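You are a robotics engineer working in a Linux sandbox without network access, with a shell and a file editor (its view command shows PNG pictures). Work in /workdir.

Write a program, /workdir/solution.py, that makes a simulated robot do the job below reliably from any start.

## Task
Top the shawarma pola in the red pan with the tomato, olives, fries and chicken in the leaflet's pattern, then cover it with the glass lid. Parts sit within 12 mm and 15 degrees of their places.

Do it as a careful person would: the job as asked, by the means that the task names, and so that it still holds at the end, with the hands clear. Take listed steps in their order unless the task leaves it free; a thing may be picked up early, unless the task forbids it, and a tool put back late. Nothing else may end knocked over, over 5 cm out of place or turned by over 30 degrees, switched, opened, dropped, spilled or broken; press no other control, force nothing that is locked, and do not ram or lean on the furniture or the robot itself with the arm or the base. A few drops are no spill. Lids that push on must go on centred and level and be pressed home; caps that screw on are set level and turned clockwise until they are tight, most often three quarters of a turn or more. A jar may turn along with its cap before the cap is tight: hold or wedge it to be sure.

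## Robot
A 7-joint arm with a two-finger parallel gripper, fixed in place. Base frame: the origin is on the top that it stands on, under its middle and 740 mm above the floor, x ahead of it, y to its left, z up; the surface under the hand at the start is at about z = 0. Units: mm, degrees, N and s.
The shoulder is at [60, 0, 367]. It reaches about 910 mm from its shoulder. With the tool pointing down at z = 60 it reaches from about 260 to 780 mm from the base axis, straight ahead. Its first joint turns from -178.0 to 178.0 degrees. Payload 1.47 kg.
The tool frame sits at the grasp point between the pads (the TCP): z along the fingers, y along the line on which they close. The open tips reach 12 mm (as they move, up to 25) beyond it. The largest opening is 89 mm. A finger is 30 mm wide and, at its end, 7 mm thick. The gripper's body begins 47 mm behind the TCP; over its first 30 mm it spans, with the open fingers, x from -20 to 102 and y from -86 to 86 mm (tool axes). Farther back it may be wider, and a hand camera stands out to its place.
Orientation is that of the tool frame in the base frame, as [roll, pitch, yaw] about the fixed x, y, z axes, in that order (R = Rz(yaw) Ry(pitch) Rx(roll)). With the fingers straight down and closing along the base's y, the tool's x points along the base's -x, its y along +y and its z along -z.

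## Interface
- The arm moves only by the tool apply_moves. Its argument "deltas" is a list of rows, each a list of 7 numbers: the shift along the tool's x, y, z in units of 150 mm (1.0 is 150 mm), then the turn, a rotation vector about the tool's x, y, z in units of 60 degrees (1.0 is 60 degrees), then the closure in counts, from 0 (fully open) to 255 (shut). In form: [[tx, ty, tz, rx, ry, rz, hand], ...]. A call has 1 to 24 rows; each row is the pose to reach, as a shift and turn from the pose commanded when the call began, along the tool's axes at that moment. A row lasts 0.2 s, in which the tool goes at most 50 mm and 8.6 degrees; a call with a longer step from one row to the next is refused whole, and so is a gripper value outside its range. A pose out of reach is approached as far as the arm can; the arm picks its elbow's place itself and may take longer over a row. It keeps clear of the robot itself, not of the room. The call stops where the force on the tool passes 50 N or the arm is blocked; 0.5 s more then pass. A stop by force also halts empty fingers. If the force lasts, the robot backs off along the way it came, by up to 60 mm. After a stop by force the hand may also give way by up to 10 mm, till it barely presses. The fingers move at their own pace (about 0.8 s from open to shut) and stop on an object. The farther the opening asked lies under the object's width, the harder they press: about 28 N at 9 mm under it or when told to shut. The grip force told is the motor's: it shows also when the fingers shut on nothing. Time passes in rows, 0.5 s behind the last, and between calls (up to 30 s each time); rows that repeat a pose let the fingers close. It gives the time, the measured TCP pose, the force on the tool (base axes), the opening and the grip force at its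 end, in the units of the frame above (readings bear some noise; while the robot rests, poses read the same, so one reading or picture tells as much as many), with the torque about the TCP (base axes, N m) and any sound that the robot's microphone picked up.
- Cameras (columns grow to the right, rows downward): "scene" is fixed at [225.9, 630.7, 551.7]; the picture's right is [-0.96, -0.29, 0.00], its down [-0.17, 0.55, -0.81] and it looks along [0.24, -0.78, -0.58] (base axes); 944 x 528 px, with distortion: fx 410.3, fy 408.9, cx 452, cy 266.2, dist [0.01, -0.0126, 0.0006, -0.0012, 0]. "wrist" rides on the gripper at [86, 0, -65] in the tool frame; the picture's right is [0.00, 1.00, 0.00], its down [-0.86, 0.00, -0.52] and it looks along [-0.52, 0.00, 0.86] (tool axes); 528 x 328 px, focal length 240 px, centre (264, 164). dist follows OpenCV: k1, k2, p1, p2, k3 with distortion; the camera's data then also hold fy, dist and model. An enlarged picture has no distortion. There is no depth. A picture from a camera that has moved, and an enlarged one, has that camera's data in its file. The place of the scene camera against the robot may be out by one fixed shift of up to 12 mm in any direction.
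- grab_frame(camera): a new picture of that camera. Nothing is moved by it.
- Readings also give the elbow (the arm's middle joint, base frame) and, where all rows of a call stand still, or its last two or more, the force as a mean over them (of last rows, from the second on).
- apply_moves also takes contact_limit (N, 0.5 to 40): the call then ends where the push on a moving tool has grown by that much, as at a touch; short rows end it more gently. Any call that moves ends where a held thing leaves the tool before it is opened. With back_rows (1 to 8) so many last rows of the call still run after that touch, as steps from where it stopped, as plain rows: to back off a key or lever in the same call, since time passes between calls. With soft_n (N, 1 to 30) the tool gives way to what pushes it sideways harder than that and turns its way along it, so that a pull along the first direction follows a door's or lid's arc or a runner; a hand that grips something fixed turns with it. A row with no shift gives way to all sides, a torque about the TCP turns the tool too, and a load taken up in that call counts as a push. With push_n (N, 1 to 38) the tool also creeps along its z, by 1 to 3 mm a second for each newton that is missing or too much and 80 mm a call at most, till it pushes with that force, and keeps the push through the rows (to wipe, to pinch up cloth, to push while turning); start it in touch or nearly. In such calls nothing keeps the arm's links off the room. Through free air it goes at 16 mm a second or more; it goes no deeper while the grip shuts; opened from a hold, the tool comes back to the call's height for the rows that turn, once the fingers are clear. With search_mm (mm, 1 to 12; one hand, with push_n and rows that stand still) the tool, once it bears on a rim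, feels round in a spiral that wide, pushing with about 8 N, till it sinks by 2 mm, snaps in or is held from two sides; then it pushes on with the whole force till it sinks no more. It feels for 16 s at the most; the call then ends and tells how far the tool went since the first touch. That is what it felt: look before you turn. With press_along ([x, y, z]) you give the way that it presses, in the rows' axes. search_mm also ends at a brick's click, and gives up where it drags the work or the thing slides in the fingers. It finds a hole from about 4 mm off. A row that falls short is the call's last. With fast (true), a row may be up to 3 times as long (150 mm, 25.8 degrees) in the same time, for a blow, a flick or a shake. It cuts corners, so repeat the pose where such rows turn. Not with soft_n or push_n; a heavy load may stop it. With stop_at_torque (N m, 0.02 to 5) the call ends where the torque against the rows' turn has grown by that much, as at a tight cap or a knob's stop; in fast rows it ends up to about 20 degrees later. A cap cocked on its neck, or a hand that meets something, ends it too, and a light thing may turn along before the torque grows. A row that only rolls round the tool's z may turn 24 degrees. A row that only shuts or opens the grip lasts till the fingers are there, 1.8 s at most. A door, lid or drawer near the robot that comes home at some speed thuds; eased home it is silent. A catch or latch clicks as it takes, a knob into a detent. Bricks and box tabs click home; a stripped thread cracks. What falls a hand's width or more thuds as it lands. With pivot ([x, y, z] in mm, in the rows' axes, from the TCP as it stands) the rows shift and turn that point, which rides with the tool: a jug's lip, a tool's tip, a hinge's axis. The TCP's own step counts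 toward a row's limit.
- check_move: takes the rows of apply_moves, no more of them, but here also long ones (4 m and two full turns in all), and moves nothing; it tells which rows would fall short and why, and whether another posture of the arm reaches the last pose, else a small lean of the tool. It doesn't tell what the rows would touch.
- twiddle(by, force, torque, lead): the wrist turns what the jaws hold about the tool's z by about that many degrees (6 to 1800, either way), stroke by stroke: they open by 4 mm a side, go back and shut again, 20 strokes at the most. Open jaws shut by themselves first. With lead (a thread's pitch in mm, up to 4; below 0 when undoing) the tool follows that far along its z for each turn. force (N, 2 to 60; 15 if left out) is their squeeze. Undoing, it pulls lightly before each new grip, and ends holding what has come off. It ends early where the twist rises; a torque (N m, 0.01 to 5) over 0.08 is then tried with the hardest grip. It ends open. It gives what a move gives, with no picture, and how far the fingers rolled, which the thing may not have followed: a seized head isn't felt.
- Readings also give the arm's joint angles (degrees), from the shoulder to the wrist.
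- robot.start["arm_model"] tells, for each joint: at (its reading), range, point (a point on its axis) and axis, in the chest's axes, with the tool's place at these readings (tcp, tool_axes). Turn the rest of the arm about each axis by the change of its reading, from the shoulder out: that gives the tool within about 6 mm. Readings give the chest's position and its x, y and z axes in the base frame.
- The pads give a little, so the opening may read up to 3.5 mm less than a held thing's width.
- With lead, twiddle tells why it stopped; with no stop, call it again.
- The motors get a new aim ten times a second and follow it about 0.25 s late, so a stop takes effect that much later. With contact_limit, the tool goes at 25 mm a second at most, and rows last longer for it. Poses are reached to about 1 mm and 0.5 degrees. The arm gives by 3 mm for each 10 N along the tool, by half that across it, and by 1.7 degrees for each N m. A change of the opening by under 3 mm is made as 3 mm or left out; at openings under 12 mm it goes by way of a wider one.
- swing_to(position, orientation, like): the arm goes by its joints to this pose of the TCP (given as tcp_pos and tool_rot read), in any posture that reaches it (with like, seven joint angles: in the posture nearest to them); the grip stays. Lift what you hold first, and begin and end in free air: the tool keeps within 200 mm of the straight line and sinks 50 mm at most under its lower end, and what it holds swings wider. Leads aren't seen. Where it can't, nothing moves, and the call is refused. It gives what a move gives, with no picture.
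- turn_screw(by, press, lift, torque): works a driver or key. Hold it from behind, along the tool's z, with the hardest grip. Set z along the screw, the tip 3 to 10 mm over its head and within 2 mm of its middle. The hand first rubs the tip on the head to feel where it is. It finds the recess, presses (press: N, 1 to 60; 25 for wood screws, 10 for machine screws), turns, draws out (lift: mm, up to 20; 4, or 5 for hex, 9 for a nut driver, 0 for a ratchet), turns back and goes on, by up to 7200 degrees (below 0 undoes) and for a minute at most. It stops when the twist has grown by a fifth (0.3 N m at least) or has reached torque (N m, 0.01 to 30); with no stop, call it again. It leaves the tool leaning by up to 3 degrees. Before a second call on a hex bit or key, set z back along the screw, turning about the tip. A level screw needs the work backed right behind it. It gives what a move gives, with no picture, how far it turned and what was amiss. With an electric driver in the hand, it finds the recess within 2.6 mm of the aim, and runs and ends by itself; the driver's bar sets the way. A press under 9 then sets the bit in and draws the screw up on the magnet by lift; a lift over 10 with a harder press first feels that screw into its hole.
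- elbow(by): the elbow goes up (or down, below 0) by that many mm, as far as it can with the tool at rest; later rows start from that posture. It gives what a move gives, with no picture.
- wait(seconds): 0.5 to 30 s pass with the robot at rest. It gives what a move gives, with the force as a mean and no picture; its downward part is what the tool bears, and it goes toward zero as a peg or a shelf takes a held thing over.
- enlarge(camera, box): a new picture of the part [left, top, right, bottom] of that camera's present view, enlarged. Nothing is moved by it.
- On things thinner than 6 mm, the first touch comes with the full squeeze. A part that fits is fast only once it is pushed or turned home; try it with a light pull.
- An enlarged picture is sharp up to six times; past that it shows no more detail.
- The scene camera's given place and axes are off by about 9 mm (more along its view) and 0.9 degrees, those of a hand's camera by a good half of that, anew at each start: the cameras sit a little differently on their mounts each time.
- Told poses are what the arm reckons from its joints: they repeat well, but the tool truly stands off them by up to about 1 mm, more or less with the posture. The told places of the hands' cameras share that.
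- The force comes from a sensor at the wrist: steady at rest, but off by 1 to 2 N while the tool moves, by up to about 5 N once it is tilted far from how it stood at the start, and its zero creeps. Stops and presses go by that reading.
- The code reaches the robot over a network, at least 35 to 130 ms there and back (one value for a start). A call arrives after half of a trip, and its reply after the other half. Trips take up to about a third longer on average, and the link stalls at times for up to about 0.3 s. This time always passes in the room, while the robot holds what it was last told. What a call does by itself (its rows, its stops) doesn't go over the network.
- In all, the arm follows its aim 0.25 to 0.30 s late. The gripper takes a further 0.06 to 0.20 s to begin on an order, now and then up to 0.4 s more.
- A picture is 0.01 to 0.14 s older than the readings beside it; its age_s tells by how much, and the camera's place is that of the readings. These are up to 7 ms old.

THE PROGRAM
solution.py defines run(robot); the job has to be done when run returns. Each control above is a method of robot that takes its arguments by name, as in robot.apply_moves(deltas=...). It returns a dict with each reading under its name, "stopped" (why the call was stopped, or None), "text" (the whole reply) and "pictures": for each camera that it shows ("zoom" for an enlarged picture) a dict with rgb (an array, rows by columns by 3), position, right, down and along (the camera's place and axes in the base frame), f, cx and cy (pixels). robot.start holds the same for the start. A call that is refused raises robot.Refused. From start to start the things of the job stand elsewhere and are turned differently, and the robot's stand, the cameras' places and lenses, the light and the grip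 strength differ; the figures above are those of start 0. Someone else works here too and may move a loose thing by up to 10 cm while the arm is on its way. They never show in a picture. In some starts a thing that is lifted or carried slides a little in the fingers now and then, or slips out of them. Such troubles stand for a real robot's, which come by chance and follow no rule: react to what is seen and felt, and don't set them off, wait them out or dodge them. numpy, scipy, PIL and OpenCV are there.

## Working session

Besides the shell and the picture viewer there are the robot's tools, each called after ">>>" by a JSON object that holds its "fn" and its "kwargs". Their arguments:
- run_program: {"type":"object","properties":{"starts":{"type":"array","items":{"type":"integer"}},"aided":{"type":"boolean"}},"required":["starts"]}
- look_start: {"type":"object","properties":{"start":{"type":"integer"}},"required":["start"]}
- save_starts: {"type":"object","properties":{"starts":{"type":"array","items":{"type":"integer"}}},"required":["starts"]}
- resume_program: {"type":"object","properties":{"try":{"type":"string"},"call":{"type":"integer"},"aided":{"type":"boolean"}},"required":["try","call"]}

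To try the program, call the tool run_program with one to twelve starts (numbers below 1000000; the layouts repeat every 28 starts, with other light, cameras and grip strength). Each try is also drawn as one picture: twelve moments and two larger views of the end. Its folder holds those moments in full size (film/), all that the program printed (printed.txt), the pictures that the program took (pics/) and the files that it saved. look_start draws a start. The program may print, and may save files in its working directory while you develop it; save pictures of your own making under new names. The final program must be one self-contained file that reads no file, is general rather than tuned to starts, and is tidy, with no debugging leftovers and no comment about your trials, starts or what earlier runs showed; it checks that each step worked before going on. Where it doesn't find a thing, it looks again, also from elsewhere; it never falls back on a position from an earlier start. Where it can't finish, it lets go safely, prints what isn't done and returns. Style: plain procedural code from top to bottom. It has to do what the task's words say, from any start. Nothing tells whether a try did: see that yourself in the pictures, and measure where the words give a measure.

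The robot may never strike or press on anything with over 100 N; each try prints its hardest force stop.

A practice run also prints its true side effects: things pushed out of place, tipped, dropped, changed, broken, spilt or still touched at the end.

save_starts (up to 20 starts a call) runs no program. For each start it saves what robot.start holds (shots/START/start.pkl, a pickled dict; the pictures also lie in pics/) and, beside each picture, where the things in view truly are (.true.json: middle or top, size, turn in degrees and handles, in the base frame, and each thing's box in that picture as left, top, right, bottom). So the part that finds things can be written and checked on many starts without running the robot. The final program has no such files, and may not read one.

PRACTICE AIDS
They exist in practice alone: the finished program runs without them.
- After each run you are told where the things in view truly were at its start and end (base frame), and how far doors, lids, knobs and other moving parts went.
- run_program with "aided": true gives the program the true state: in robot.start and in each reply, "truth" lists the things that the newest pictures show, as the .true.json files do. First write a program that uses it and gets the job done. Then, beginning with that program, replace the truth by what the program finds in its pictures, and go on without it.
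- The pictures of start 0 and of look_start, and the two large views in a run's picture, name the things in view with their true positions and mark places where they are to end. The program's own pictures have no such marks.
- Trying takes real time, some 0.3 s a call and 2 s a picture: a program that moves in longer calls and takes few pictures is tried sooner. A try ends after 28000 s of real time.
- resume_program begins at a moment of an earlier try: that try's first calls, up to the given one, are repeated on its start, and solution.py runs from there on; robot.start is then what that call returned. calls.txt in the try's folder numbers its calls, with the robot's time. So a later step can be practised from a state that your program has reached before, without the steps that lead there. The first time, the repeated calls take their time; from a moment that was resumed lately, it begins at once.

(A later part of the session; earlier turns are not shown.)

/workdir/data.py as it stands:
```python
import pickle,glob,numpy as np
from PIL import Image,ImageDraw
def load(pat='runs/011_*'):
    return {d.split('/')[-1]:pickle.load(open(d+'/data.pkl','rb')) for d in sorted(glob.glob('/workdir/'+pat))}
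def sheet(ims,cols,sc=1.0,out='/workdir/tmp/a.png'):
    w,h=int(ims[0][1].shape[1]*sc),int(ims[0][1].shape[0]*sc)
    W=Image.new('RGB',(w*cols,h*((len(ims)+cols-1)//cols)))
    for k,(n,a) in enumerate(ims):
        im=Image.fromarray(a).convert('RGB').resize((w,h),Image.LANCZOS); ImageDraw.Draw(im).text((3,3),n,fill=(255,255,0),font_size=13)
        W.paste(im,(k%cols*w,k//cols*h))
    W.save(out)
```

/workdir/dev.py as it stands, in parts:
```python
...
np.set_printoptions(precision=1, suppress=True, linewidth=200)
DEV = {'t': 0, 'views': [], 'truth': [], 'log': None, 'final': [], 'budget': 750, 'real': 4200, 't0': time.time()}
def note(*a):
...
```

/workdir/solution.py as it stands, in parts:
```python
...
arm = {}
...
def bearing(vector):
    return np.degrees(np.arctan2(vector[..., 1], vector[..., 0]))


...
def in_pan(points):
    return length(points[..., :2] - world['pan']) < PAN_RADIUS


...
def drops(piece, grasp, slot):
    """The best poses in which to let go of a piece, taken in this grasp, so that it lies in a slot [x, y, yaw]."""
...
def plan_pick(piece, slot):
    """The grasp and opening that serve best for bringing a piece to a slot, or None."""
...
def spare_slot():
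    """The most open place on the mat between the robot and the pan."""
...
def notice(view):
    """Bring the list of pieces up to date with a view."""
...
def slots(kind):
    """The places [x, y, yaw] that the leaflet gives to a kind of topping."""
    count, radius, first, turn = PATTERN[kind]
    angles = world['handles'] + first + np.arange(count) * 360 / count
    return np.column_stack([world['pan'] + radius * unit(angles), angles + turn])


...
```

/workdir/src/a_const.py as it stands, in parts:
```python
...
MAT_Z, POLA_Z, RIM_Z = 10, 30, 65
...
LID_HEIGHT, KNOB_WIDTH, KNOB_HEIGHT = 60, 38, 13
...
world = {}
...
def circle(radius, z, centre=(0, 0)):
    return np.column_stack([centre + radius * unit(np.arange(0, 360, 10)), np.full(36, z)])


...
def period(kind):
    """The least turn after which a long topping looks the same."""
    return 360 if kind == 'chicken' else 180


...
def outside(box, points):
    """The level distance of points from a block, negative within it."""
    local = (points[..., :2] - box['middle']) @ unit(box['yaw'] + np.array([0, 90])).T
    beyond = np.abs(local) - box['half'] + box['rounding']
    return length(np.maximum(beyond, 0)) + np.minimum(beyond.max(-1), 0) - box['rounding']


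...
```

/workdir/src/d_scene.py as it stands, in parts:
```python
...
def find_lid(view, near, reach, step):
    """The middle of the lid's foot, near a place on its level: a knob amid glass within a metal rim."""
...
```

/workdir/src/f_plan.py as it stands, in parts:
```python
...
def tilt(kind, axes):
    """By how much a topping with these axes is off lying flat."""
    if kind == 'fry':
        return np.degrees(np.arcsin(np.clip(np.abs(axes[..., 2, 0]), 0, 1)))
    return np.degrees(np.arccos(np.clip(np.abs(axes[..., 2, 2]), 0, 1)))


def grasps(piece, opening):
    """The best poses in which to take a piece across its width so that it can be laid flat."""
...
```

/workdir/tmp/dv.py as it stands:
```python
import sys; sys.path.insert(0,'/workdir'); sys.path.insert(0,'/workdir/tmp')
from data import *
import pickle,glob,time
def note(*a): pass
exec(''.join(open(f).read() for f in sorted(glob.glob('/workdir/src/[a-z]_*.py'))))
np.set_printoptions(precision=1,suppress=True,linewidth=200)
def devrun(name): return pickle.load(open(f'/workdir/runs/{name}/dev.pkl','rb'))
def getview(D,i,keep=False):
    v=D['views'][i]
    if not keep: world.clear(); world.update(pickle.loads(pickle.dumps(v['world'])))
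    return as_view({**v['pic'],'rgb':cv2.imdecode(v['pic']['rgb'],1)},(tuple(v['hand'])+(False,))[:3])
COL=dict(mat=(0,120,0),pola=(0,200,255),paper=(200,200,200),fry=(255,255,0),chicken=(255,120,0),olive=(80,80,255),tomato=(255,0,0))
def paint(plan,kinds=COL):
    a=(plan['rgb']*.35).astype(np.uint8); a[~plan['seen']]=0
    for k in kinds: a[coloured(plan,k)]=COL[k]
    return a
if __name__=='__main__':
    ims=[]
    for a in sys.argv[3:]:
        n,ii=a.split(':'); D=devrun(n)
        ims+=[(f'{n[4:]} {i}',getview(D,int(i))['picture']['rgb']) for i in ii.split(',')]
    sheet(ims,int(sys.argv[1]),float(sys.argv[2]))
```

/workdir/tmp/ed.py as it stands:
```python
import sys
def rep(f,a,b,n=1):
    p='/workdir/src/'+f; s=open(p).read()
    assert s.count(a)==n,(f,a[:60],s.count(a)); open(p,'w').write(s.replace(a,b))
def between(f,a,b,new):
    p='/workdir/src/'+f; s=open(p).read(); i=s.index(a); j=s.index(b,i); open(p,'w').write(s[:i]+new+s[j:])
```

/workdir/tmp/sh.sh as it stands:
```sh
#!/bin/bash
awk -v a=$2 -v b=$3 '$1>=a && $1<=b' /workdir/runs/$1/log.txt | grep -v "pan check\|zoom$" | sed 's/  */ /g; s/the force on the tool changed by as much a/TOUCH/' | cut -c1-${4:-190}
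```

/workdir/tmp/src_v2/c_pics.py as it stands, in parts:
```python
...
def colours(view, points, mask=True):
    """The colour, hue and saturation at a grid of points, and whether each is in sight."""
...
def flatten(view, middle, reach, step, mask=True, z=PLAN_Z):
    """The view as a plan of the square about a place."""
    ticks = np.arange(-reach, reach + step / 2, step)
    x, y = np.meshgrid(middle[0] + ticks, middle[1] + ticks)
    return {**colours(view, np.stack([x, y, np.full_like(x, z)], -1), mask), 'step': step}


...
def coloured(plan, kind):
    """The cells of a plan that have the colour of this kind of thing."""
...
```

```bash
cd /workdir; cat > tmp/ld2.py <<'EOF'
from dv import *
for s in (1,3,6,13,24,26):
    D=devrun(f'019_start{s}'); L=open(f'runs/019_start{s}/log.txt').read().splitlines()
    t0=[float(l.split()[0]) for l in L if ' map ' in l][-1]; out=[]
    for i,x in enumerate(D['views']):
        if x['t']>t0:
            v=getview(D,i); g=world['lid']; f=find_lid(v,g,150,1) ; out.append(None if f is None else f.round().astype(int).tolist())
    getview(D,7); W=[getview(D,i,True) for i in range(3)]
    print(s,out[:8],[find_lid(v,np.append(world['mat']['middle'],MAT_Z),450,2) for v in W])
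EOF
python3 tmp/ld2.py
```

```text
1 [[846, -65, 10], [846, -65, 10], None, [556, -46, 59], [554, -47, 59], None, None, None] [None, None, array([845.8, -65. ,  10. ])]
3 [[893, -67, 10], [894, -66, 10], None, [554, -45, 59], [553, -47, 59]] [None, None, array([892.5, -67. ,  10. ])]
6 [[886, -41, 10], [887, -42, 10], None, [554, -45, 59], [555, -44, 59]] [None, None, array([887.2, -41. ,  10. ])]
13 [[879, -6, 10], [878, -6, 10], None, [557, -41, 59], [557, -42, 59]] [None, None, array([951.5,  19.5,  10. ])]
24 [[908, 1, 10], [910, 1, 10], [587, 31, 59], [560, -45, 59], [561, -44, 59], None, None, None] [None, None, array([908.8,   1.8,  10. ])]
26 [[874, -61, 10], [872, -60, 10], [633, -26, 59], [554, -45, 59], [552, -45, 59]] [None, None, array([874.2, -57.8,  10. ])]
```

```bash
cd /workdir; grep -h "survey" runs/019_start13/log.txt | grep -o "'lid.*" | cut -c1-60; cat > tmp/v3.py <<'EOF'
from dv import *
D=devrun('019_start13'); getview(D,7); v=getview(D,2,True); p=flatten(v,np.array([880,0]),200,1,z=70)
sheet([('',p['rgb'].astype(np.uint8)),('',paint(p,[])+coloured(p,'knob')[...,None]*np.uint8(120))],2,1)
EOF
python3 tmp/v3.py
```

```text
(no output)
```

View /workdir/tmp/a.png

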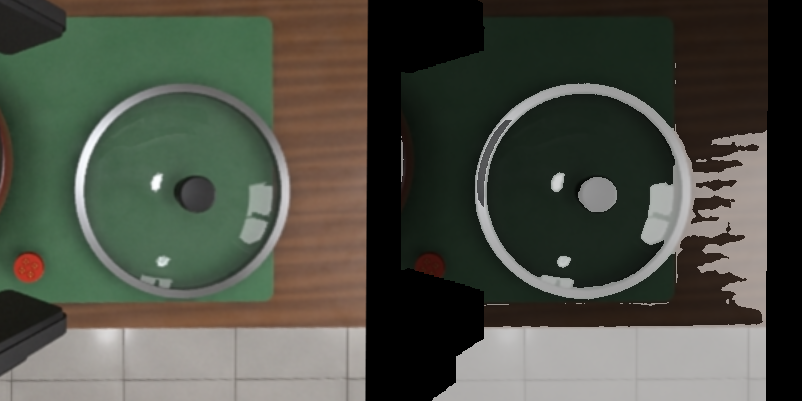

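```bash
cd /workdir; grep -A2 "survey" runs/019_start13/log.txt | cut -c1-900
```

```text
  27.1 c17 survey {'camera error': array([-0.2,  1.1,  0.6,  0.2,  0.4, -0.4]), 'white': array([4.6, 4.6, 4.6], dtype=float32), 'leaflet': array([[ 318.8, -314.2],
       [ 743.6, -246.9]]), 'lid': array([951.5,  19.5,  10. ]), 'missed': [], 'mat': {'middle': array([557.5, -42.5]), 'yaw': 0.0, 'half': array([431., 171.]), 'top': 10, 'rounding': 0}, 'pan': array([557.1, -41.7]), 'handles': np.float64(90.0)}
  27.1 c17 map tom[699, 83, 15]0.75 oli[824, -21, 20]0.28 fry[286, -210, 16]0.86 fry[228, -176, 16]0.85 fry[228, -134, 16]0.81 oli[631, -245, 10]0.37 oli[419, 74, 15]0.62 oli[802, -39, 20]0.55 fry[331, -135, 16]0.82 oli[324, 41, 15]0.62 oli[219, 72, 20]0.63 oli[167, 86, 15]0.67 oli[269, 84, 20]0.61 oli[294, 115, 20]0.60 fry[228, -93, 16]0.76 fry[332, -93, 16]0.73 chi[316, -56, 18]0.72 chi[203, -39, 18]0.76 chi[378, -27, 18]0.76 chi[203, 15, 18]0.75 chi[277, 15, 18]0.72 chi[222, 143, 8]0.52
```

```bash
cd /workdir; cat > tmp/e4.py <<'EOF'
from ed import *
between('d_scene.py',"        rim, glass = (colours(","    return found","""        glass = colours(view, circle(85, near[2] + 8, top[:2])[None])
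        rim = colours(view, np.array([circle(radius, near[2] + 8, top[:2]) for radius in range(113, 126, 3)]))
        in_sight = rim['seen'].all(0)
        if min(in_sight.sum(), glass['seen'].sum()) > 8 and outside(world['mat'], top) < 20:
            share *= np.mean(rim['saturation'].min(0)[in_sight] < 0.3)
            note('   knob', top, share, np.mean(rim['saturation'].min(0)[in_sight] < 0.3), np.mean(glass['hue'][glass['seen']] > 55))  # dev
            if share > best and np.mean(glass['hue'][glass['seen']] > 55) > 0.45:
                best, found = share, top - [0, 0, LID_HEIGHT]
""")
EOF
cd tmp; python3 e4.py; cd ..; cat > tmp/ld3.py <<'EOF'
import dv
from dv import *
C=[]
dv.note=lambda *a: C.append(f'{a[1][:2].round().astype(int).tolist()}:{a[2]:.2f}/{a[3]:.2f}/{a[4]:.1f}')
for r in sorted(glob.glob('runs/01[89]_start*')):
    n=r[5:]; D=devrun(n); L=open(f'{r}/log.txt').read().splitlines()
    T=[float(l.split()[0]) for l in L if ' lid [' in l or ' lid None' in l]; t0=min(T,default=1e9)-8; print(n)
    k=[i for i,x in enumerate(D['views']) if x['world'].get('handles') is not None][0]
    getview(D,k); v=getview(D,2,True); C.clear(); find_lid(v,np.append(world['mat']['middle'],MAT_Z),450,2); print('  wide',*C)
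    for i in [i for i,x in enumerate(D['views']) if x['t']>t0 and x['hand'][1]>60][:5]:
        v=getview(D,i); C.clear(); f=find_lid(v,world['lid'],150,1); print('  ',i,*C)
EOF
python3 tmp/ld3.py
```

```text
018_start10
  wide [954, 23]:0.17/0.22/0.6 [874, 27]:0.52/1.00/1.0
018_start12
  wide [910, -60]:0.55/1.00/0.8
018_start14
  wide [897, 19]:0.51/1.00/1.0
018_start16
  wide [846, -60]:0.51/1.00/1.0 [924, -22]:0.16/0.25/0.7
018_start9
  wide [906, -77]:0.43/1.00/0.9
019_start1
  wide [846, -65]:0.54/1.00/1.0
   169
   170 [846, -65]:0.74/1.00/1.0
   171 [846, -65]:0.64/1.00/1.0
   173 [556, -46]:0.71/1.00/0.7 [478, -36]:0.26/0.39/0.9
   174 [554, -47]:0.73/1.00/0.7
019_start13
  wide [879, -5]:0.54/1.00/1.0 [951, 19]:0.19/0.22/0.6
   124
   125
   126
   127 [879, -6]:0.79/1.00/1.0 [970, 5]:0.01/0.31/0.5
   128 [932, -11]:0.25/0.43/0.6 [878, -6]:0.72/1.00/1.0
019_start2
  wide [875, -45]:0.60/1.00/1.0 [841, 61]:0.14/0.59/0.5
019_start24
  wide [909, 2]:0.47/1.00/0.9
   121
   122
   123
   124 [908, 1]:0.68/1.00/0.9
   125 [959, 14]:0.20/0.26/0.6 [910, 1]:0.64/1.00/0.9
019_start26
  wide [874, -58]:0.52/1.00/1.0 [950, -18]:0.13/0.14/0.6
   158
   159 [874, -61]:0.75/1.00/1.0
   160 [851, 125]:0.00/0.30/0.5 [872, -60]:0.59/1.00/0.9
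   162 [478, -32]:0.28/0.39/0.9 [554, -45]:0.67/1.00/0.8
   163 [552, -45]:0.73/1.00/0.7 [473, 3]:0.47/0.95/0.9 [571, 31]:0.04/0.79/0.5
019_start3
  wide [892, -67]:0.61/1.00/1.0
   122
   123 [893, -67]:0.74/1.00/1.0
   124 [894, -66]:0.68/1.00/0.9
   126 [478, -34]:0.28/0.36/0.9 [554, -45]:0.68/1.00/0.7
   127 [553, -47]:0.70/1.00/0.7 [471, 1]:0.27/0.83/0.9
019_start5
  wide [844, -64]:0.52/1.00/1.0
019_start6
  wide [887, -41]:0.55/1.00/1.0
   121
   122
   123
   124 [886, -41]:0.71/1.00/1.0
   125 [887, -42]:0.66/1.00/1.0
```

```bash
cd /workdir; cat > tmp/e5.py <<'EOF'
from ed import *
rep('d_scene.py',"share *= np.mean(rim['saturation'].min(0)[in_sight] < 0.3)\n","share *= np.mean(rim['saturation'].min(0)[in_sight] < 0.3) ** 2\n")
between('d_scene.py',"            note('   knob'","            if share > best","")
EOF
cd tmp; python3 e5.py; cd ..; sed -i "s/'budget': 750, 'real': 4200/'budget': 900, 'real': 6000/" dev.py; python3 build.py dev; python3 -m pyflakes solution.py 2>&1 | head
cat > tmp/smoke.py <<'EOF'
from dv import *
D=devrun('019_start13'); v=getview(D,118); arm.update(pose=v['hand'][0]); t=time.time(); notice(v); print([(p['kind'],p['middle'].round().tolist(),round(bearing(p['axes'][:,0]))) for p in world['pieces'] if p['kind']=='chicken'],time.time()-t)
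globals()['reachable']=lambda w:True
import dv; dv.reachable=lambda w:True
for p in world['pieces']:
    if p['kind']=='chicken' and not in_pan(p['middle']):
        for i in range(6):
            t=time.time(); g=plan_pick(p,slots('chicken')[i]); print(i,g,drops(p,g[0],slots('chicken')[i])[0],round(time.time()-t,2))
        print(drops(p,g[0],spare_slot())[0])
EOF
python3 tmp/smoke.py
```

```text
1397 lines
python3.13: No module named pyflakes
[('chicken', [645.0, -41.0, 38.0], 90), ('chicken', [601.0, 35.0, 38.0], 150), ('chicken', [602.0, -119.0, 38.0], 30), ('chicken', [516.0, -119.0, 38.0], 150), ('chicken', [516.0, 35.0, 38.0], 30), ('chicken', [225.0, 136.0, 8.0], 90)] 0.09203076362609863Traceback (most recent call last):
  File "/workdir/tmp/smoke.py", line 8, in <module>
    t=time.time(); g=plan_pick(p,slots('chicken')[i]); print(i,g,drops(p,g[0],slots('chicken')[i])[0],round(time.time()-t,2))
                                                                         ~^^^
TypeError: 'NoneType' object is not subscriptable
```

```bash
cd /workdir; cat > tmp/smoke.py <<'EOF'
from dv import *
import dv; dv.reachable=lambda w:True
for n,i in (('019_start13',120),('019_start13',90),('019_start3',95)):
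  D=devrun(n); v=getview(D,i); arm.update(pose=v['hand'][0])
  for p in world['pieces']:
    if p['kind']=='chicken' and not in_pan(p['middle']):
        print(p['middle'],p['axes'][:,0],tilt('chicken',p['axes']),[c for c,_ in grasps(p,34)[:1]])
        for i in range(0,6,2):
            t=time.time(); g=plan_pick(p,slots('chicken')[i]); print('  ',i,g and (g[0],drops(p,g[0],slots('chicken')[i])[0]),round(time.time()-t,2))
EOF
python3 tmp/smoke.py | sed 's/array//g; s/np.float64//g; s/  */ /g' | cut -c1-170; tmp/sh.sh 019_start13 540 560
```

```text
[225.2 137.3 7.8] [-0.3 1. 0. ] 0.0 [(56.12417645140969)]
 0 (([224. , 141.5, 34.4, -75. , 5.2, -19.3]), ((14.619179315608594), ([515. , 31.7, 66. , 28.2, 5.5, 10.9]))) 0.45
 2 (([224. , 141.5, 34.4, 105. , 5.2, -19.3]), ((15.62069658821681), ([ 516.6, -116.2, 65.7, -31.5, -16.4, 1.9]))) 0.54
 4 (([224. , 141.5, 34.4, 105. , 5.2, -19.3]), ((12.323742751591404), ([641.9, -39.6, 65.7, 88.5, 6.6, -15.2]))) 0.32
[202.4 15.6 17.8] [1. 0. 0.] 0.0 [(9.103468617668675)]
 0 (([205.1, 15.6, 39.7, 0. , -20. , 0. ]), ((28.643771154884057), ([ 513.8, 31.8, 61.5, -151.5, 9.8, 13.3]))) 0.85
 2 (([205.1, 15.6, 39.7, 0. , -20. , 0. ]), ((13.319583152157575), ([ 515.2, -116.1, 61.5, -31.5, -16.4, 1.9]))) 0.47
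 4 (([205.1, 15.6, 39.7, 0. , -20. , 0. ]), ((17.104655345616447), ([642.5, -40.9, 61.5, 88.5, 6.6, -15.2]))) 0.53
[203.8 -37.7 17.8] [1. 0. 0.] 0.0 [(9.269343562118495)]
 0 (([206.5, -37.7, 39.7, 0. , -20. , 0. ]), ((28.643771154884057), ([ 513.8, 31.8, 61.5, -151.5, 9.8, 13.3]))) 0.88
 2 (([206.5, -37.7, 39.7, 0. , -20. , 0. ]), ((13.319583152157575), ([ 515.2, -116.1, 61.5, -31.5, -16.4, 1.9]))) 0.6
 4 (([206.5, -37.7, 39.7, 0. , -20. , 0. ]), ((17.104655345616447), ([642.5, -40.9, 61.5, 88.5, 6.6, -15.2]))) 0.56
[379.3 -25.1 17.8] [1. 0.3 0. ] 0.0 [(0.9858012631101004)]
 0 (([379.3, -25.1, 35.9, 15. , 0. , 0. ]), ((26.73630776875992), ([ 514.2, 32.6, 58.4, -150. , -3.5, 6.1]))) 0.96
 2 (([379.3, -25.1, 35.9, 15. , 0. , 0. ]), ((12.11794091654296), ([ 514.2, -116. , 58.4, -30. , -3.5, -6.1]))) 0.71
 4 (([379.3, -25.1, 35.9, 15. , 0. , 0. ]), ((14.886440638348372), ([642.9, -41.7, 58.4, 90. , 7. , -0. ]))) 0.7
[279.6 16.6 17.8] [1. 0. 0.] 0.0 [(1.282381172414542)]
 0 (([279.6, 16.6, 35.9, 0. , 0. , 0. ]), ((26.13630776875992), ([ 514.2, 32.6, 58.4, -150. , -3.5, 6.1]))) 0.94
 2 (([279.6, 16.6, 35.9, 0. , 0. , 0. ]), ((11.517940916542962), ([ 514.2, -116. , 58.4, -30. , -3.5, -6.1]))) 0.56
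 4 (([279.6, 16.6, 35.9, 0. , 0. , 0. ]), ((15.486440638348371), ([642.9, -41.7, 58.4, 90. , 7. , -0. ]))) 0.75
[317.8 -54.4 17.8] [1. 0. 0.] 0.0 [(1.4341883372286055)]
 0 (([317.8, -54.4, 35.9, 0. , 0. , 0. ]), ((26.13630776875992), ([ 514.2, 32.6, 58.4, -150. , -3.5, 6.1]))) 0.91
 2 (([317.8, -54.4, 35.9, 0. , 0. , 0. ]), ((11.517940916542962), ([ 514.2, -116. , 58.4, -30. , -3.5, -6.1]))) 0.56
 4 (([317.8, -54.4, 35.9, 0. , 0. , 0. ]), ((15.486440638348371), ([642.9, -41.7, 58.4, 90. , 7. , -0. ]))) 0.69
[291.4 123.3 17.8] [-0.9 0.5 0. ] 0.0 [(1.189081876952527)]
 0 (([291.4, 123.3, 35.9, -30. , 0. , 0. ]), ((12.960357062816762), ([509.5, 29.1, 58.4, 30.5, -3.6, 6. ]))) 0.58
 2 (([291.4, 123.3, 35.9, 150. , -0. , 0. ]), ((17.477756586137943), ([ 510.8, -119.4, 58.4, -29.5, -3.4, -6.1]))) 1.47
 4 None 1.05
[436.6 144.8 7.8] [-1. 0.3 0. ] 0.0 [(33.36505848839741)]
 0 (([438.2, 150.5, 31.3, -15. , -3.6, -13.5]), ((19.963829529551447), ([509.9, 28.5, 63.2, 30.5, -3.6, 6. ]))) 0.32
 2 (([438.2, 150.5, 31.3, 165. , -3.6, -13.5]), ((25.68130894873066), ([ 511.2, -118.8, 63.2, -29.5, -3.4, -6.1]))) 1.04
 4 None 1.03
[382.4 33. 17.8] [1. 0.1 0. ] 8.537736462515939e-07 [(9.514964688151693)]
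 0 (([382.2, 35.5, 38.7, 6. , 0.7, -7. ]), ((21.910274032373966), ([ 509.7, 28.8, 59.4, -149.5, -3.6, 6. ]))) 0.89
 2 (([382.2, 35.5, 38.7, 6. , 0.7, -7. ]), ((7.75667487811924), ([ 511. , -119.1, 59.4, -29.5, -3.4, -6.1]))) 0.47
 4 None 1.05
[239.6 22.2 17.8] [-0.9 0.5 0. ] 0.0 [(4.389296499522656)]
 0 (([242.8, 20.4, 38.2, -30. , -8.7, 5. ]), ((15.041840838666001), ([509.8, 28.9, 59.8, 31.7, -3.7, 6. ]))) 0.67
 2 (([242.8, 20.4, 38.2, 150. , -8.7, 5. ]), ((19.411647221976956), ([ 511. , -119.1, 59.8, -28.3, -3.3, -6.2]))) 1.65
 4 None 1.18
[199.5 -42.6 17.8] [1. 0. 0.] 0.0 [(9.29062137863614)]
 0 (([202.2, -42.6, 39.7, 0. , -20. , 0. ]), ((28.15943259139425), ([ 509.1, 28.3, 61.5, -151. , 9.7, 13.4]))) 0.88
 2 (([202.2, -42.6, 39.7, 0. , -20. , 0. ]), ((13.279440319127913), ([ 511.8, -119.5, 61.5, -31. , -16.5, 1.7]))) 0.57
 4 None 1.21
 540.7 c440 view 116 [200.6 177.8 109.1 -59.9 0.1 -0. ] 
 540.7 c441 examine chicken [223.4 137.5 7.8] 102.0 tilt 0.0 share 0.84
 547.6 c445 view 118 [224. 105.3 110. 90.2 -0.3 -9.8] 
 547.6 c446 two views [223.5 137.7 9.3] 99.0 tilt 19.73 [0.1 0.3 0.9] share 0.88
 547.6 c446 truth err [ 1.5 0.7 -5.7] yaw 100.0 err -1.0 tilt 30
 547.6 c446 misfit chicken 1 25.35
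 547.6 c447 plan 33.7 grasp [227.4 148.4 31.3 99. -13.8 -2.2] 34 drop [471.9 -39.9 63.1 93.4 -8.2 19.5]
 557.0 c450 gripped 22.5 18.5
```

>>> {"fn": "run_program", "kwargs": {"starts": [28,30,32,33,37,46,47,49,51,55], "aided": true}}

```text
start 28: the program ran to its end; ended at 649 s after 525 calls; force stops 0; side effects: none; picture: runs/020_start28/film.png
truly, at the start (base frame, mm): red nonstick pan middle [553.0, -45.0, 38.0], turned -180.0 degrees; glass lid middle [843.0, -108.0, 40.0], turned 91.0 degrees; french fry middle [290.0, -327.0, 6.0], turned 123.0 degrees; chicken piece middle [383.0, 1.0, 18.0], turned -154.0 degrees; olive ring middle [413.0, 70.0, 15.0], turned 0.0 degrees; french fry middle [223.0, -180.0, 16.0], turned -175.0 degrees; chicken piece middle [273.0, -43.0, 18.0], turned 165.0 degrees; olive ring middle [362.0, -50.0, 15.0], turned -62.0 degrees; french fry middle [328.0, -138.0, 16.0], turned -179.0 degrees; chicken piece middle [198.0, -43.0, 18.0], turned 176.0 degrees; olive ring middle [313.0, 70.0, 15.0], turned 0.0 degrees; french fry middle [237.0, -144.0, 16.0], turned 177.0 degrees; chicken piece middle [271.0, 157.0, 8.0], turned -152.0 degrees; olive ring middle [250.0, 71.0, 15.0], turned 160.0 degrees; french fry middle [328.0, -96.0, 16.0], turned -176.0 degrees; chicken piece middle [273.0, 11.0, 18.0], turned -178.0 degrees
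truly, at the end (base frame, mm): red nonstick pan middle [553.0, -45.0, 38.0], turned -180.0 degrees; glass lid middle [553.0, -44.0, 89.0], turned 91.0 degrees; french fry middle [493.0, -81.0, 36.0], turned -150.0 degrees; chicken piece middle [641.0, -44.0, 38.0], turned 91.0 degrees; olive ring middle [578.0, -87.0, 35.0], turned 42.0 degrees; french fry middle [497.0, -13.0, 36.0], turned 150.0 degrees; chicken piece middle [596.0, -120.0, 38.0], turned 31.0 degrees; olive ring middle [601.0, -45.0, 35.0], turned -63.0 degrees; french fry middle [611.0, -79.0, 36.0], turned 150.0 degrees; chicken piece middle [463.0, -46.0, 38.0], turned -89.0 degrees; olive ring middle [577.0, -2.0, 35.0], turned 0.0 degrees; french fry middle [552.0, 22.0, 36.0], turned -90.0 degrees; chicken piece middle [505.0, 31.0, 38.0], turned 30.0 degrees; olive ring middle [530.0, -89.0, 35.0], turned 161.0 degrees; french fry middle [611.0, -12.0, 36.0], turned -150.0 degrees; chicken piece middle [596.0, 31.0, 38.0], turned 151.0 degrees
laid {'tomato': 0, 'olive': 5, 'fry': 6, 'chicken': 6} t 609.8
laid {'tomato': 1, 'olive': 6, 'fry': 6, 'chicken': 6} t 615.8
The pola is topped and covered.

start 30: the program ran to its end; ended at 463 s after 338 calls; force stops 0; side effects: none; picture: runs/020_start30/film.png
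truly, at the start (base frame, mm): red nonstick pan middle [553.0, -95.0, 38.0], turned -180.0 degrees; glass lid middle [872.0, -45.0, 40.0], turned 90.0 degrees; french fry middle [221.0, -334.0, 6.0], turned -121.0 degrees; chicken piece middle [348.0, -93.0, 18.0], turned -180.0 degrees; olive ring middle [281.0, 83.0, 10.0], turned -166.0 degrees; french fry middle [223.0, -230.0, 16.0], turned -175.0 degrees; chicken piece middle [273.0, -93.0, 18.0], turned 165.0 degrees; olive ring middle [401.0, 84.0, 10.0], turned -51.0 degrees; french fry middle [328.0, -188.0, 16.0], turned -179.0 degrees; chicken piece middle [198.0, -93.0, 18.0], turned 176.0 degrees; olive ring middle [323.0, 30.0, 15.0], turned -48.0 degrees; french fry middle [223.0, -188.0, 16.0], turned -177.0 degrees; chicken piece middle [382.0, -36.0, 18.0], turned -30.0 degrees; olive ring middle [263.0, 32.0, 15.0], turned 0.0 degrees; french fry middle [328.0, -146.0, 16.0], turned -176.0 degrees; chicken piece middle [296.0, -31.0, 18.0], turned -126.0 degrees
truly, at the end (base frame, mm): red nonstick pan middle [500.0, -150.0, 38.0], turned 156.0 degrees; glass lid middle [872.0, -45.0, 40.0], turned 90.0 degrees; french fry middle [422.0, -202.0, 53.0], turned -116.0 degrees; chicken piece middle [348.0, -93.0, 18.0], turned -180.0 degrees; olive ring middle [459.0, -178.0, 35.0], turned -176.0 degrees; french fry middle [460.0, -95.0, 36.0], turned 126.0 degrees; chicken piece middle [273.0, -93.0, 18.0], turned 165.0 degrees; olive ring middle [503.0, -201.0, 35.0], turned -98.0 degrees; french fry middle [537.0, -204.0, 36.0], turned 126.0 degrees; chicken piece middle [198.0, -93.0, 18.0], turned 176.0 degrees; olive ring middle [545.0, -172.0, 35.0], turned -71.0 degrees; french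 fry middle [472.0, -211.0, 36.0], turned 66.0 degrees; chicken piece middle [382.0, -36.0, 18.0], turned -30.0 degrees; olive ring middle [540.0, -121.0, 35.0], turned -24.0 degrees; french fry middle [564.0, -144.0, 36.0], turned -174.0 degrees; chicken piece middle [296.0, -31.0, 18.0], turned -126.0 degrees
Not done: no place was found to put down the fry.

start 32: the program ran to its end; ended at 600 s after 468 calls; force stops 0; side effects: none; picture: runs/020_start32/film.png
truly, at the start (base frame, mm): red nonstick pan middle [553.0, -45.0, 38.0], turned -180.0 degrees; glass lid middle [898.0, -85.0, 40.0], turned -4.0 degrees; french fry middle [294.0, -362.0, 6.0], turned 172.0 degrees; chicken piece middle [393.0, -75.0, 18.0], turned -1.0 degrees; olive ring middle [389.0, 139.0, 9.0], turned -178.0 degrees; french fry middle [223.0, -180.0, 16.0], turned -175.0 degrees; chicken piece middle [273.0, -43.0, 18.0], turned 165.0 degrees; olive ring middle [402.0, -14.0, 15.0], turned 64.0 degrees; french fry middle [328.0, -138.0, 16.0], turned -179.0 degrees; chicken piece middle [198.0, -43.0, 18.0], turned 176.0 degrees; olive ring middle [334.0, 89.0, 15.0], turned -10.0 degrees; french fry middle [223.0, -138.0, 16.0], turned -177.0 degrees; chicken piece middle [379.0, 30.0, 18.0], turned -168.0 degrees; olive ring middle [263.0, 82.0, 15.0], turned 0.0 degrees; french fry middle [332.0, -41.0, 16.0], turned 48.0 degrees; chicken piece middle [273.0, 11.0, 18.0], turned -178.0 degrees
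truly, at the end (base frame, mm): red nonstick pan middle [553.0, -45.0, 38.0], turned 180.0 degrees; glass lid middle [553.0, -43.0, 89.0], turned -4.0 degrees; french fry middle [494.0, -79.0, 36.0], turned -151.0 degrees; chicken piece middle [641.0, -44.0, 38.0], turned 90.0 degrees; olive ring middle [575.0, -89.0, 35.0], turned 135.0 degrees; french fry middle [494.0, -11.0, 36.0], turned 150.0 degrees; chicken piece middle [596.0, 31.0, 38.0], turned 150.0 degrees; olive ring middle [602.0, -44.0, 35.0], turned 62.0 degrees; french fry middle [611.0, -10.0, 36.0], turned -150.0 degrees; chicken piece middle [464.0, -43.0, 38.0], turned -90.0 degrees; olive ring middle [503.0, -44.0, 35.0], turned -11.0 degrees; french fry middle [554.0, -112.0, 36.0], turned 90.0 degrees; chicken piece middle [596.0, -122.0, 38.0], turned 29.0 degrees; olive ring middle [577.0, -3.0, 35.0], turned 0.0 degrees; french fry middle [611.0, -78.0, 36.0], turned -30.0 degrees; chicken piece middle [509.0, -120.0, 38.0], turned -30.0 degrees
laid {'tomato': 1, 'olive': 5, 'fry': 6, 'chicken': 6} t 562.5
laid {'tomato': 1, 'olive': 6, 'fry': 6, 'chicken': 6} t 566.5
The pola is topped and covered.

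start 33: the program ran to its end; ended at 902 s after 681 calls; force stops 0; side effects: none; picture: runs/020_start33/film.png
truly, at the start (base frame, mm): red nonstick pan middle [553.0, -45.0, 38.0], turned -180.0 degrees; glass lid middle [843.0, -65.0, 40.0], turned 180.0 degrees; french fry middle [289.0, -306.0, 6.0], turned 100.0 degrees; chicken piece middle [348.0, -43.0, 18.0], turned -180.0 degrees; olive ring middle [322.0, 134.0, 9.0], turned 0.0 degrees; french fry middle [249.0, -189.0, 16.0], turned -149.0 degrees; chicken piece middle [273.0, -43.0, 18.0], turned 165.0 degrees; olive ring middle [392.0, -46.0, 15.0], turned -98.0 degrees; french fry middle [328.0, -138.0, 16.0], turned -179.0 degrees; chicken piece middle [198.0, -43.0, 18.0], turned 176.0 degrees; olive ring middle [313.0, 70.0, 15.0], turned 0.0 degrees; french fry middle [223.0, -138.0, 16.0], turned -177.0 degrees; chicken piece middle [348.0, 11.0, 18.0], turned 168.0 degrees; olive ring middle [216.0, 120.0, 15.0], turned 168.0 degrees; french fry middle [328.0, -96.0, 16.0], turned -176.0 degrees; chicken piece middle [273.0, 11.0, 18.0], turned -178.0 degrees
truly, at the end (base frame, mm): red nonstick pan middle [553.0, -45.0, 38.0], turned -180.0 degrees; glass lid middle [843.0, -65.0, 40.0], turned -180.0 degrees; french fry middle [492.0, -81.0, 36.0], turned -150.0 degrees; chicken piece middle [640.0, -45.0, 38.0], turned 89.0 degrees; olive ring middle [530.0, -83.0, 35.0], turned 46.0 degrees; french fry middle [553.0, -109.0, 36.0], turned -90.0 degrees; chicken piece middle [597.0, 30.0, 38.0], turned 150.0 degrees; olive ring middle [602.0, -46.0, 35.0], turned -99.0 degrees; french fry middle [611.0, -80.0, 36.0], turned 150.0 degrees; chicken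 piece middle [198.0, -43.0, 18.0], turned 176.0 degrees; olive ring middle [577.0, -88.0, 35.0], turned 0.0 degrees; french fry middle [494.0, -11.0, 36.0], turned 150.0 degrees; chicken piece middle [597.0, -122.0, 38.0], turned 30.0 degrees; olive ring middle [576.0, -3.0, 35.0], turned 167.0 degrees; french fry middle [613.0, -11.0, 36.0], turned -150.0 degrees; chicken piece middle [273.0, 11.0, 18.0], turned -178.0 degrees
OUT OF BUDGET

start 37: the program ran to its end; ended at 643 s after 508 calls; force stops 0; side effects: none; picture: runs/020_start37/film.png
truly, at the start (base frame, mm): red nonstick pan middle [553.0, -45.0, 38.0], turned -180.0 degrees; glass lid middle [904.0, -77.0, 40.0], turned -94.0 degrees; french fry middle [192.0, -294.0, 6.0], turned -27.0 degrees; chicken piece middle [344.0, -61.0, 18.0], turned 175.0 degrees; olive ring middle [395.0, 34.0, 15.0], turned 68.0 degrees; french fry middle [223.0, -180.0, 16.0], turned -175.0 degrees; chicken piece middle [273.0, -43.0, 18.0], turned 165.0 degrees; olive ring middle [281.0, 139.0, 9.0], turned 177.0 degrees; french fry middle [337.0, -145.0, 16.0], turned 166.0 degrees; chicken piece middle [198.0, -43.0, 18.0], turned 176.0 degrees; olive ring middle [336.0, -13.0, 15.0], turned 177.0 degrees; french fry middle [223.0, -138.0, 16.0], turned -177.0 degrees; chicken piece middle [391.0, 138.0, 12.0], turned -174.0 degrees; olive ring middle [250.0, 50.0, 15.0], turned -112.0 degrees; french fry middle [328.0, -96.0, 16.0], turned -176.0 degrees; chicken piece middle [292.0, 5.0, 18.0], turned 99.0 degrees
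truly, at the end (base frame, mm): red nonstick pan middle [553.0, -45.0, 38.0], turned 180.0 degrees; glass lid middle [553.0, -45.0, 89.0], turned -94.0 degrees; french fry middle [493.0, -81.0, 36.0], turned 30.0 degrees; chicken piece middle [640.0, -42.0, 38.0], turned 90.0 degrees; olive ring middle [602.0, -45.0, 35.0], turned 69.0 degrees; french fry middle [496.0, -12.0, 36.0], turned 150.0 degrees; chicken piece middle [600.0, 29.0, 38.0], turned 150.0 degrees; olive ring middle [531.0, -89.0, 35.0], turned -170.0 degrees; french fry middle [611.0, -79.0, 36.0], turned 150.0 degrees; chicken piece middle [465.0, -45.0, 38.0], turned -89.0 degrees; olive ring middle [579.0, -87.0, 35.0], turned 179.0 degrees; french fry middle [553.0, -113.0, 36.0], turned 90.0 degrees; chicken piece middle [510.0, 32.0, 38.0], turned -150.0 degrees; olive ring middle [577.0, -3.0, 35.0], turned -114.0 degrees; french fry middle [612.0, -12.0, 36.0], turned -150.0 degrees; chicken piece middle [598.0, -122.0, 38.0], turned 30.0 degrees
laid {'tomato': 1, 'olive': 5, 'fry': 6, 'chicken': 6} t 601.0
laid {'tomato': 1, 'olive': 6, 'fry': 6, 'chicken': 6} t 605.5
The pola is topped and covered.

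start 46: the program ran to its end; ended at 674 s after 594 calls; force stops 0; side effects: none; picture: runs/020_start46/film.png
truly, at the start (base frame, mm): red nonstick pan middle [553.0, -45.0, 38.0], turned -180.0 degrees; glass lid middle [872.0, 3.0, 40.0], turned -3.0 degrees; french fry middle [275.0, -240.0, 6.0], turned -18.0 degrees; chicken piece middle [367.0, 123.0, 18.0], turned -89.0 degrees; olive ring middle [378.0, 83.0, 15.0], turned 90.0 degrees; french fry middle [223.0, -180.0, 16.0], turned -175.0 degrees; chicken piece middle [298.0, -20.0, 18.0], turned 161.0 degrees; olive ring middle [402.0, -53.0, 15.0], turned 41.0 degrees; french fry middle [328.0, -138.0, 16.0], turned -179.0 degrees; chicken piece middle [222.0, -32.0, 18.0], turned -152.0 degrees; olive ring middle [305.0, 94.0, 15.0], turned -12.0 degrees; french fry middle [223.0, -138.0, 16.0], turned -177.0 degrees; chicken piece middle [243.0, 159.0, 8.0], turned 6.0 degrees; olive ring middle [263.0, 82.0, 15.0], turned 0.0 degrees; french fry middle [328.0, -96.0, 16.0], turned -176.0 degrees; chicken piece middle [313.0, 28.0, 18.0], turned 164.0 degrees
truly, at the end (base frame, mm): red nonstick pan middle [553.0, -45.0, 38.0], turned -180.0 degrees; glass lid middle [872.0, 3.0, 40.0], turned -3.0 degrees; french fry middle [494.0, -12.0, 36.0], turned -30.0 degrees; chicken piece middle [509.0, -122.0, 38.0], turned -30.0 degrees; olive ring middle [578.0, -88.0, 35.0], turned 91.0 degrees; french fry middle [495.0, -79.0, 36.0], turned -150.0 degrees; chicken piece middle [597.0, -121.0, 38.0], turned 30.0 degrees; olive ring middle [602.0, -45.0, 35.0], turned 44.0 degrees; french fry middle [610.0, -79.0, 36.0], turned 150.0 degrees; chicken piece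 middle [598.0, 31.0, 38.0], turned 150.0 degrees; olive ring middle [577.0, -2.0, 35.0], turned -12.0 degrees; french fry middle [553.0, -112.0, 36.0], turned 90.0 degrees; chicken piece middle [243.0, 159.0, 8.0], turned 6.0 degrees; olive ring middle [528.0, -87.0, 35.0], turned 0.0 degrees; french fry middle [611.0, -12.0, 36.0], turned -150.0 degrees; chicken piece middle [641.0, -45.0, 38.0], turned 90.0 degrees
laid {'tomato': 1, 'olive': 2, 'fry': 6, 'chicken': 5} t 542.0
laid {'tomato': 1, 'olive': 5, 'fry': 6, 'chicken': 5} t 608.0
laid {'tomato': 1, 'olive': 4, 'fry': 6, 'chicken': 5} t 667.6
Not done: the pattern lacks 2 x olive, 1 x chicken, so the lid was left off.

start 47: the program ran to its end; ended at 628 s after 496 calls; force stops 0; side effects: none; picture: runs/020_start47/film.png
truly, at the start (base frame, mm): red nonstick pan middle [553.0, -45.0, 38.0], turned -180.0 degrees; glass lid middle [897.0, -28.0, 40.0], turned 164.0 degrees; french fry middle [314.0, -377.0, 6.0], turned -72.0 degrees; chicken piece middle [320.0, 136.0, 14.0], turned -98.0 degrees; olive ring middle [402.0, 95.0, 15.0], turned 25.0 degrees; french fry middle [223.0, -180.0, 16.0], turned -175.0 degrees; chicken piece middle [273.0, -43.0, 18.0], turned 165.0 degrees; olive ring middle [389.0, 135.0, 9.0], turned 69.0 degrees; french fry middle [328.0, -138.0, 16.0], turned -179.0 degrees; chicken piece middle [228.0, -46.0, 18.0], turned 82.0 degrees; olive ring middle [333.0, 70.0, 15.0], turned 121.0 degrees; french fry middle [223.0, -138.0, 16.0], turned -177.0 degrees; chicken piece middle [377.0, 16.0, 18.0], turned -115.0 degrees; olive ring middle [244.0, 18.0, 15.0], turned -179.0 degrees; french fry middle [328.0, -96.0, 16.0], turned -176.0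 degrees; chicken piece middle [293.0, 3.0, 18.0], turned 23.0 degrees
truly, at the end (base frame, mm): red nonstick pan middle [553.0, -45.0, 38.0], turned -180.0 degrees; glass lid middle [552.0, -45.0, 89.0], turned 165.0 degrees; french fry middle [494.0, -11.0, 36.0], turned -30.0 degrees; chicken piece middle [509.0, -121.0, 38.0], turned -37.0 degrees; olive ring middle [577.0, -88.0, 35.0], turned 23.0 degrees; french fry middle [553.0, -112.0, 36.0], turned 90.0 degrees; chicken piece middle [597.0, 32.0, 38.0], turned 150.0 degrees; olive ring middle [601.0, -48.0, 35.0], turned 64.0 degrees; french fry middle [553.0, 23.0, 36.0], turned -90.0 degrees; chicken piece middle [509.0, 32.0, 38.0], turned -150.0 degrees; olive ring middle [577.0, -2.0, 35.0], turned 122.0 degrees; french fry middle [610.0, -78.0, 36.0], turned 150.0 degrees; chicken piece middle [641.0, -45.0, 38.0], turned 90.0 degrees; olive ring middle [528.0, -2.0, 35.0], turned -179.0 degrees; french fry middle [493.0, -79.0, 36.0], turned -150.0 degrees; chicken piece middle [597.0, -122.0, 38.0], turned 30.0 degrees
laid {'tomato': 1, 'olive': 3, 'fry': 5, 'chicken': 6} t 562.6
laid {'tomato': 1, 'olive': 6, 'fry': 6, 'chicken': 6} t 576.7
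The pola is topped and covered.

start 49: the program ran to its end; ended at 609 s after 447 calls; force stops 0; side effects: none; picture: runs/020_start49/film.png
truly, at the start (base frame, mm): red nonstick pan middle [555.0, -54.0, 38.0], turned 179.0 degrees; glass lid middle [909.0, -17.0, 40.0], turned 85.0 degrees; french fry middle [293.0, -235.0, 13.0], turned 80.0 degrees; chicken piece middle [390.0, 3.0, 18.0], turned 126.0 degrees; olive ring middle [347.0, 13.0, 15.0], turned 174.0 degrees; french fry middle [222.0, -182.0, 16.0], turned -176.0 degrees; chicken piece middle [337.0, -51.0, 18.0], turned -88.0 degrees; olive ring middle [410.0, 47.0, 15.0], turned -1.0 degrees; french fry middle [328.0, -142.0, 16.0], turned 180.0 degrees; chicken piece middle [200.0, -44.0, 18.0], turned 174.0 degrees; olive ring middle [317.0, 86.0, 15.0], turned 41.0 degrees; french fry middle [223.0, -140.0, 16.0], turned -178.0 degrees; chicken piece middle [370.0, 128.0, 15.0], turned 127.0 degrees; olive ring middle [247.0, 113.0, 15.0], turned -49.0 degrees; french fry middle [329.0, -100.0, 16.0], turned -177.0 degrees; chicken piece middle [276.0, 8.0, 18.0], turned -180.0 degrees
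truly, at the end (base frame, mm): red nonstick pan middle [555.0, -54.0, 38.0], turned 179.0 degrees; glass lid middle [554.0, -54.0, 89.0], turned 85.0 degrees; french fry middle [556.0, 15.0, 36.0], turned 89.0 degrees; chicken piece middle [642.0, -56.0, 38.0], turned 89.0 degrees; olive ring middle [603.0, -54.0, 35.0], turned 174.0 degrees; french fry middle [496.0, -86.0, 36.0], turned -151.0 degrees; chicken piece middle [599.0, 21.0, 38.0], turned 149.0 degrees; olive ring middle [580.0, -97.0, 35.0], turned -17.0 degrees; french fry middle [611.0, -89.0, 36.0], turned 149.0 degrees; chicken piece middle [513.0, 24.0, 38.0], turned -149.0 degrees; olive ring middle [579.0, -12.0, 35.0], turned 39.0 degrees; french fry middle [497.0, -18.0, 36.0], turned 149.0 degrees; chicken piece middle [596.0, -131.0, 38.0], turned 31.0 degrees; olive ring middle [530.0, -97.0, 35.0], turned -47.0 degrees; french fry middle [615.0, -20.0, 36.0], turned -151.0 degrees; chicken piece middle [510.0, -129.0, 38.0], turned -31.0 degrees
laid {'tomato': 1, 'olive': 6, 'fry': 6, 'chicken': 6} t 568.3
The pola is topped and covered.

start 51: the program ran to its end; ended at 605 s after 481 calls; force stops 0; side effects: none; picture: runs/020_start51/film.png
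truly, at the start (base frame, mm): red nonstick pan middle [553.0, -45.0, 38.0], turned -180.0 degrees; glass lid middle [843.0, -65.0, 40.0], turned 180.0 degrees; french fry middle [295.0, -290.0, 6.0], turned -87.0 degrees; chicken piece middle [396.0, 21.0, 18.0], turned 67.0 degrees; olive ring middle [376.0, 79.0, 15.0], turned -138.0 degrees; french fry middle [229.0, -194.0, 16.0], turned 58.0 degrees; chicken piece middle [273.0, -43.0, 18.0], turned 165.0 degrees; olive ring middle [396.0, -69.0, 15.0], turned 145.0 degrees; french fry middle [328.0, -138.0, 16.0], turned -179.0 degrees; chicken piece middle [201.0, -57.0, 18.0], turned 82.0 degrees; olive ring middle [301.0, 74.0, 15.0], turned 134.0 degrees; french fry middle [223.0, -138.0, 16.0], turned -177.0 degrees; chicken piece middle [345.0, -35.0, 18.0], turned -38.0 degrees; olive ring middle [217.0, 101.0, 15.0], turned -111.0 degrees; french fry middle [328.0, -96.0, 16.0], turned -176.0 degrees; chicken piece middle [273.0, 11.0, 18.0], turned -178.0 degrees
truly, at the end (base frame, mm): red nonstick pan middle [594.0, -23.0, 38.0], turned 179.0 degrees; glass lid middle [594.0, -21.0, 89.0], turned -180.0 degrees; french fry middle [536.0, 13.0, 36.0], turned -31.0 degrees; chicken piece middle [682.0, -27.0, 38.0], turned 89.0 degrees; olive ring middle [618.0, -67.0, 35.0], turned -140.0 degrees; french fry middle [534.0, -57.0, 36.0], turned 29.0 degrees; chicken piece middle [637.0, -101.0, 38.0], turned 30.0 degrees; olive ring middle [644.0, -24.0, 35.0], turned 143.0 degrees; french fry middle [652.0, -58.0, 36.0], turned 149.0 degrees; chicken piece middle [551.0, 56.0, 38.0], turned -151.0 degrees; olive ring middle [619.0, 19.0, 35.0], turned 134.0 degrees; french fry middle [593.0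, -92.0, 36.0], turned -91.0 degrees; chicken piece middle [640.0, 51.0, 38.0], turned 149.0 degrees; olive ring middle [570.0, 20.0, 35.0], turned -110.0 degrees; french fry middle [652.0, 10.0, 36.0], turned -151.0 degrees; chicken piece middle [549.0, -99.0, 38.0], turned -31.0 degrees
laid {'tomato': 1, 'olive': 6, 'fry': 6, 'chicken': 6} t 568.2
The pola is topped and covered.

start 55: the program ran to its end; ended at 630 s after 484 calls; force stops 0; side effects: none; picture: runs/020_start55/film.png
truly, at the start (base frame, mm): red nonstick pan middle [553.0, -45.0, 38.0], turned -180.0 degrees; glass lid middle [866.0, -75.0, 40.0], turned -7.0 degrees; french fry middle [297.0, -240.0, 12.0], turned -119.0 degrees; chicken piece middle [393.0, -57.0, 18.0], turned -43.0 degrees; olive ring middle [347.0, 134.0, 10.0], turned 88.0 degrees; french fry middle [223.0, -180.0, 16.0], turned -175.0 degrees; chicken piece middle [297.0, -54.0, 18.0], turned 74.0 degrees; olive ring middle [398.0, 53.0, 15.0], turned 39.0 degrees; french fry middle [328.0, -138.0, 16.0], turned -179.0 degrees; chicken piece middle [198.0, -43.0, 18.0], turned 176.0 degrees; olive ring middle [329.0, 52.0, 15.0], turned -147.0 degrees; french fry middle [223.0, -138.0, 16.0], turned -177.0 degrees; chicken piece middle [348.0, 11.0, 18.0], turned 168.0 degrees; olive ring middle [248.0, -28.0, 15.0], turned -38.0 degrees; french fry middle [328.0, -96.0, 16.0], turned -176.0 degrees; chicken piece middle [273.0, 11.0, 18.0], turned -178.0 degrees
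truly, at the end (base frame, mm): red nonstick pan middle [553.0, -45.0, 38.0], turned -180.0 degrees; glass lid middle [552.0, -45.0, 89.0], turned -7.0 degrees; french fry middle [553.0, 23.0, 36.0], turned -90.0 degrees; chicken piece middle [642.0, -44.0, 38.0], turned 90.0 degrees; olive ring middle [528.0, -88.0, 35.0], turned 137.0 degrees; french fry middle [493.0, -11.0, 36.0], turned 150.0 degrees; chicken piece middle [597.0, 32.0, 38.0], turned 150.0 degrees; olive ring middle [577.0, -88.0, 35.0], turned 42.0 degrees; french fry middle [611.0, -78.0, 36.0], turned 150.0 degrees; chicken piece middle [464.0, -43.0, 38.0], turned -89.0 degrees; olive ring middle [601.0, -45.0, 35.0], turned -147.0 degrees; french fry middle [494.0, -79.0, 36.0], turned -150.0 degrees; chicken piece middle [595.0, -122.0, 38.0], turned 31.0 degrees; olive ring middle [578.0, -3.0, 35.0], turned -37.0 degrees; french fry middle [611.0, -11.0, 36.0], turned -150.0 degrees; chicken piece middle [509.0, -122.0, 38.0], turned -30.0 degrees
laid {'tomato': 1, 'olive': 5, 'fry': 5, 'chicken': 6} t 588.3
laid {'tomato': 1, 'olive': 6, 'fry': 6, 'chicken': 6} t 595.1
The pola is topped and covered.
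```

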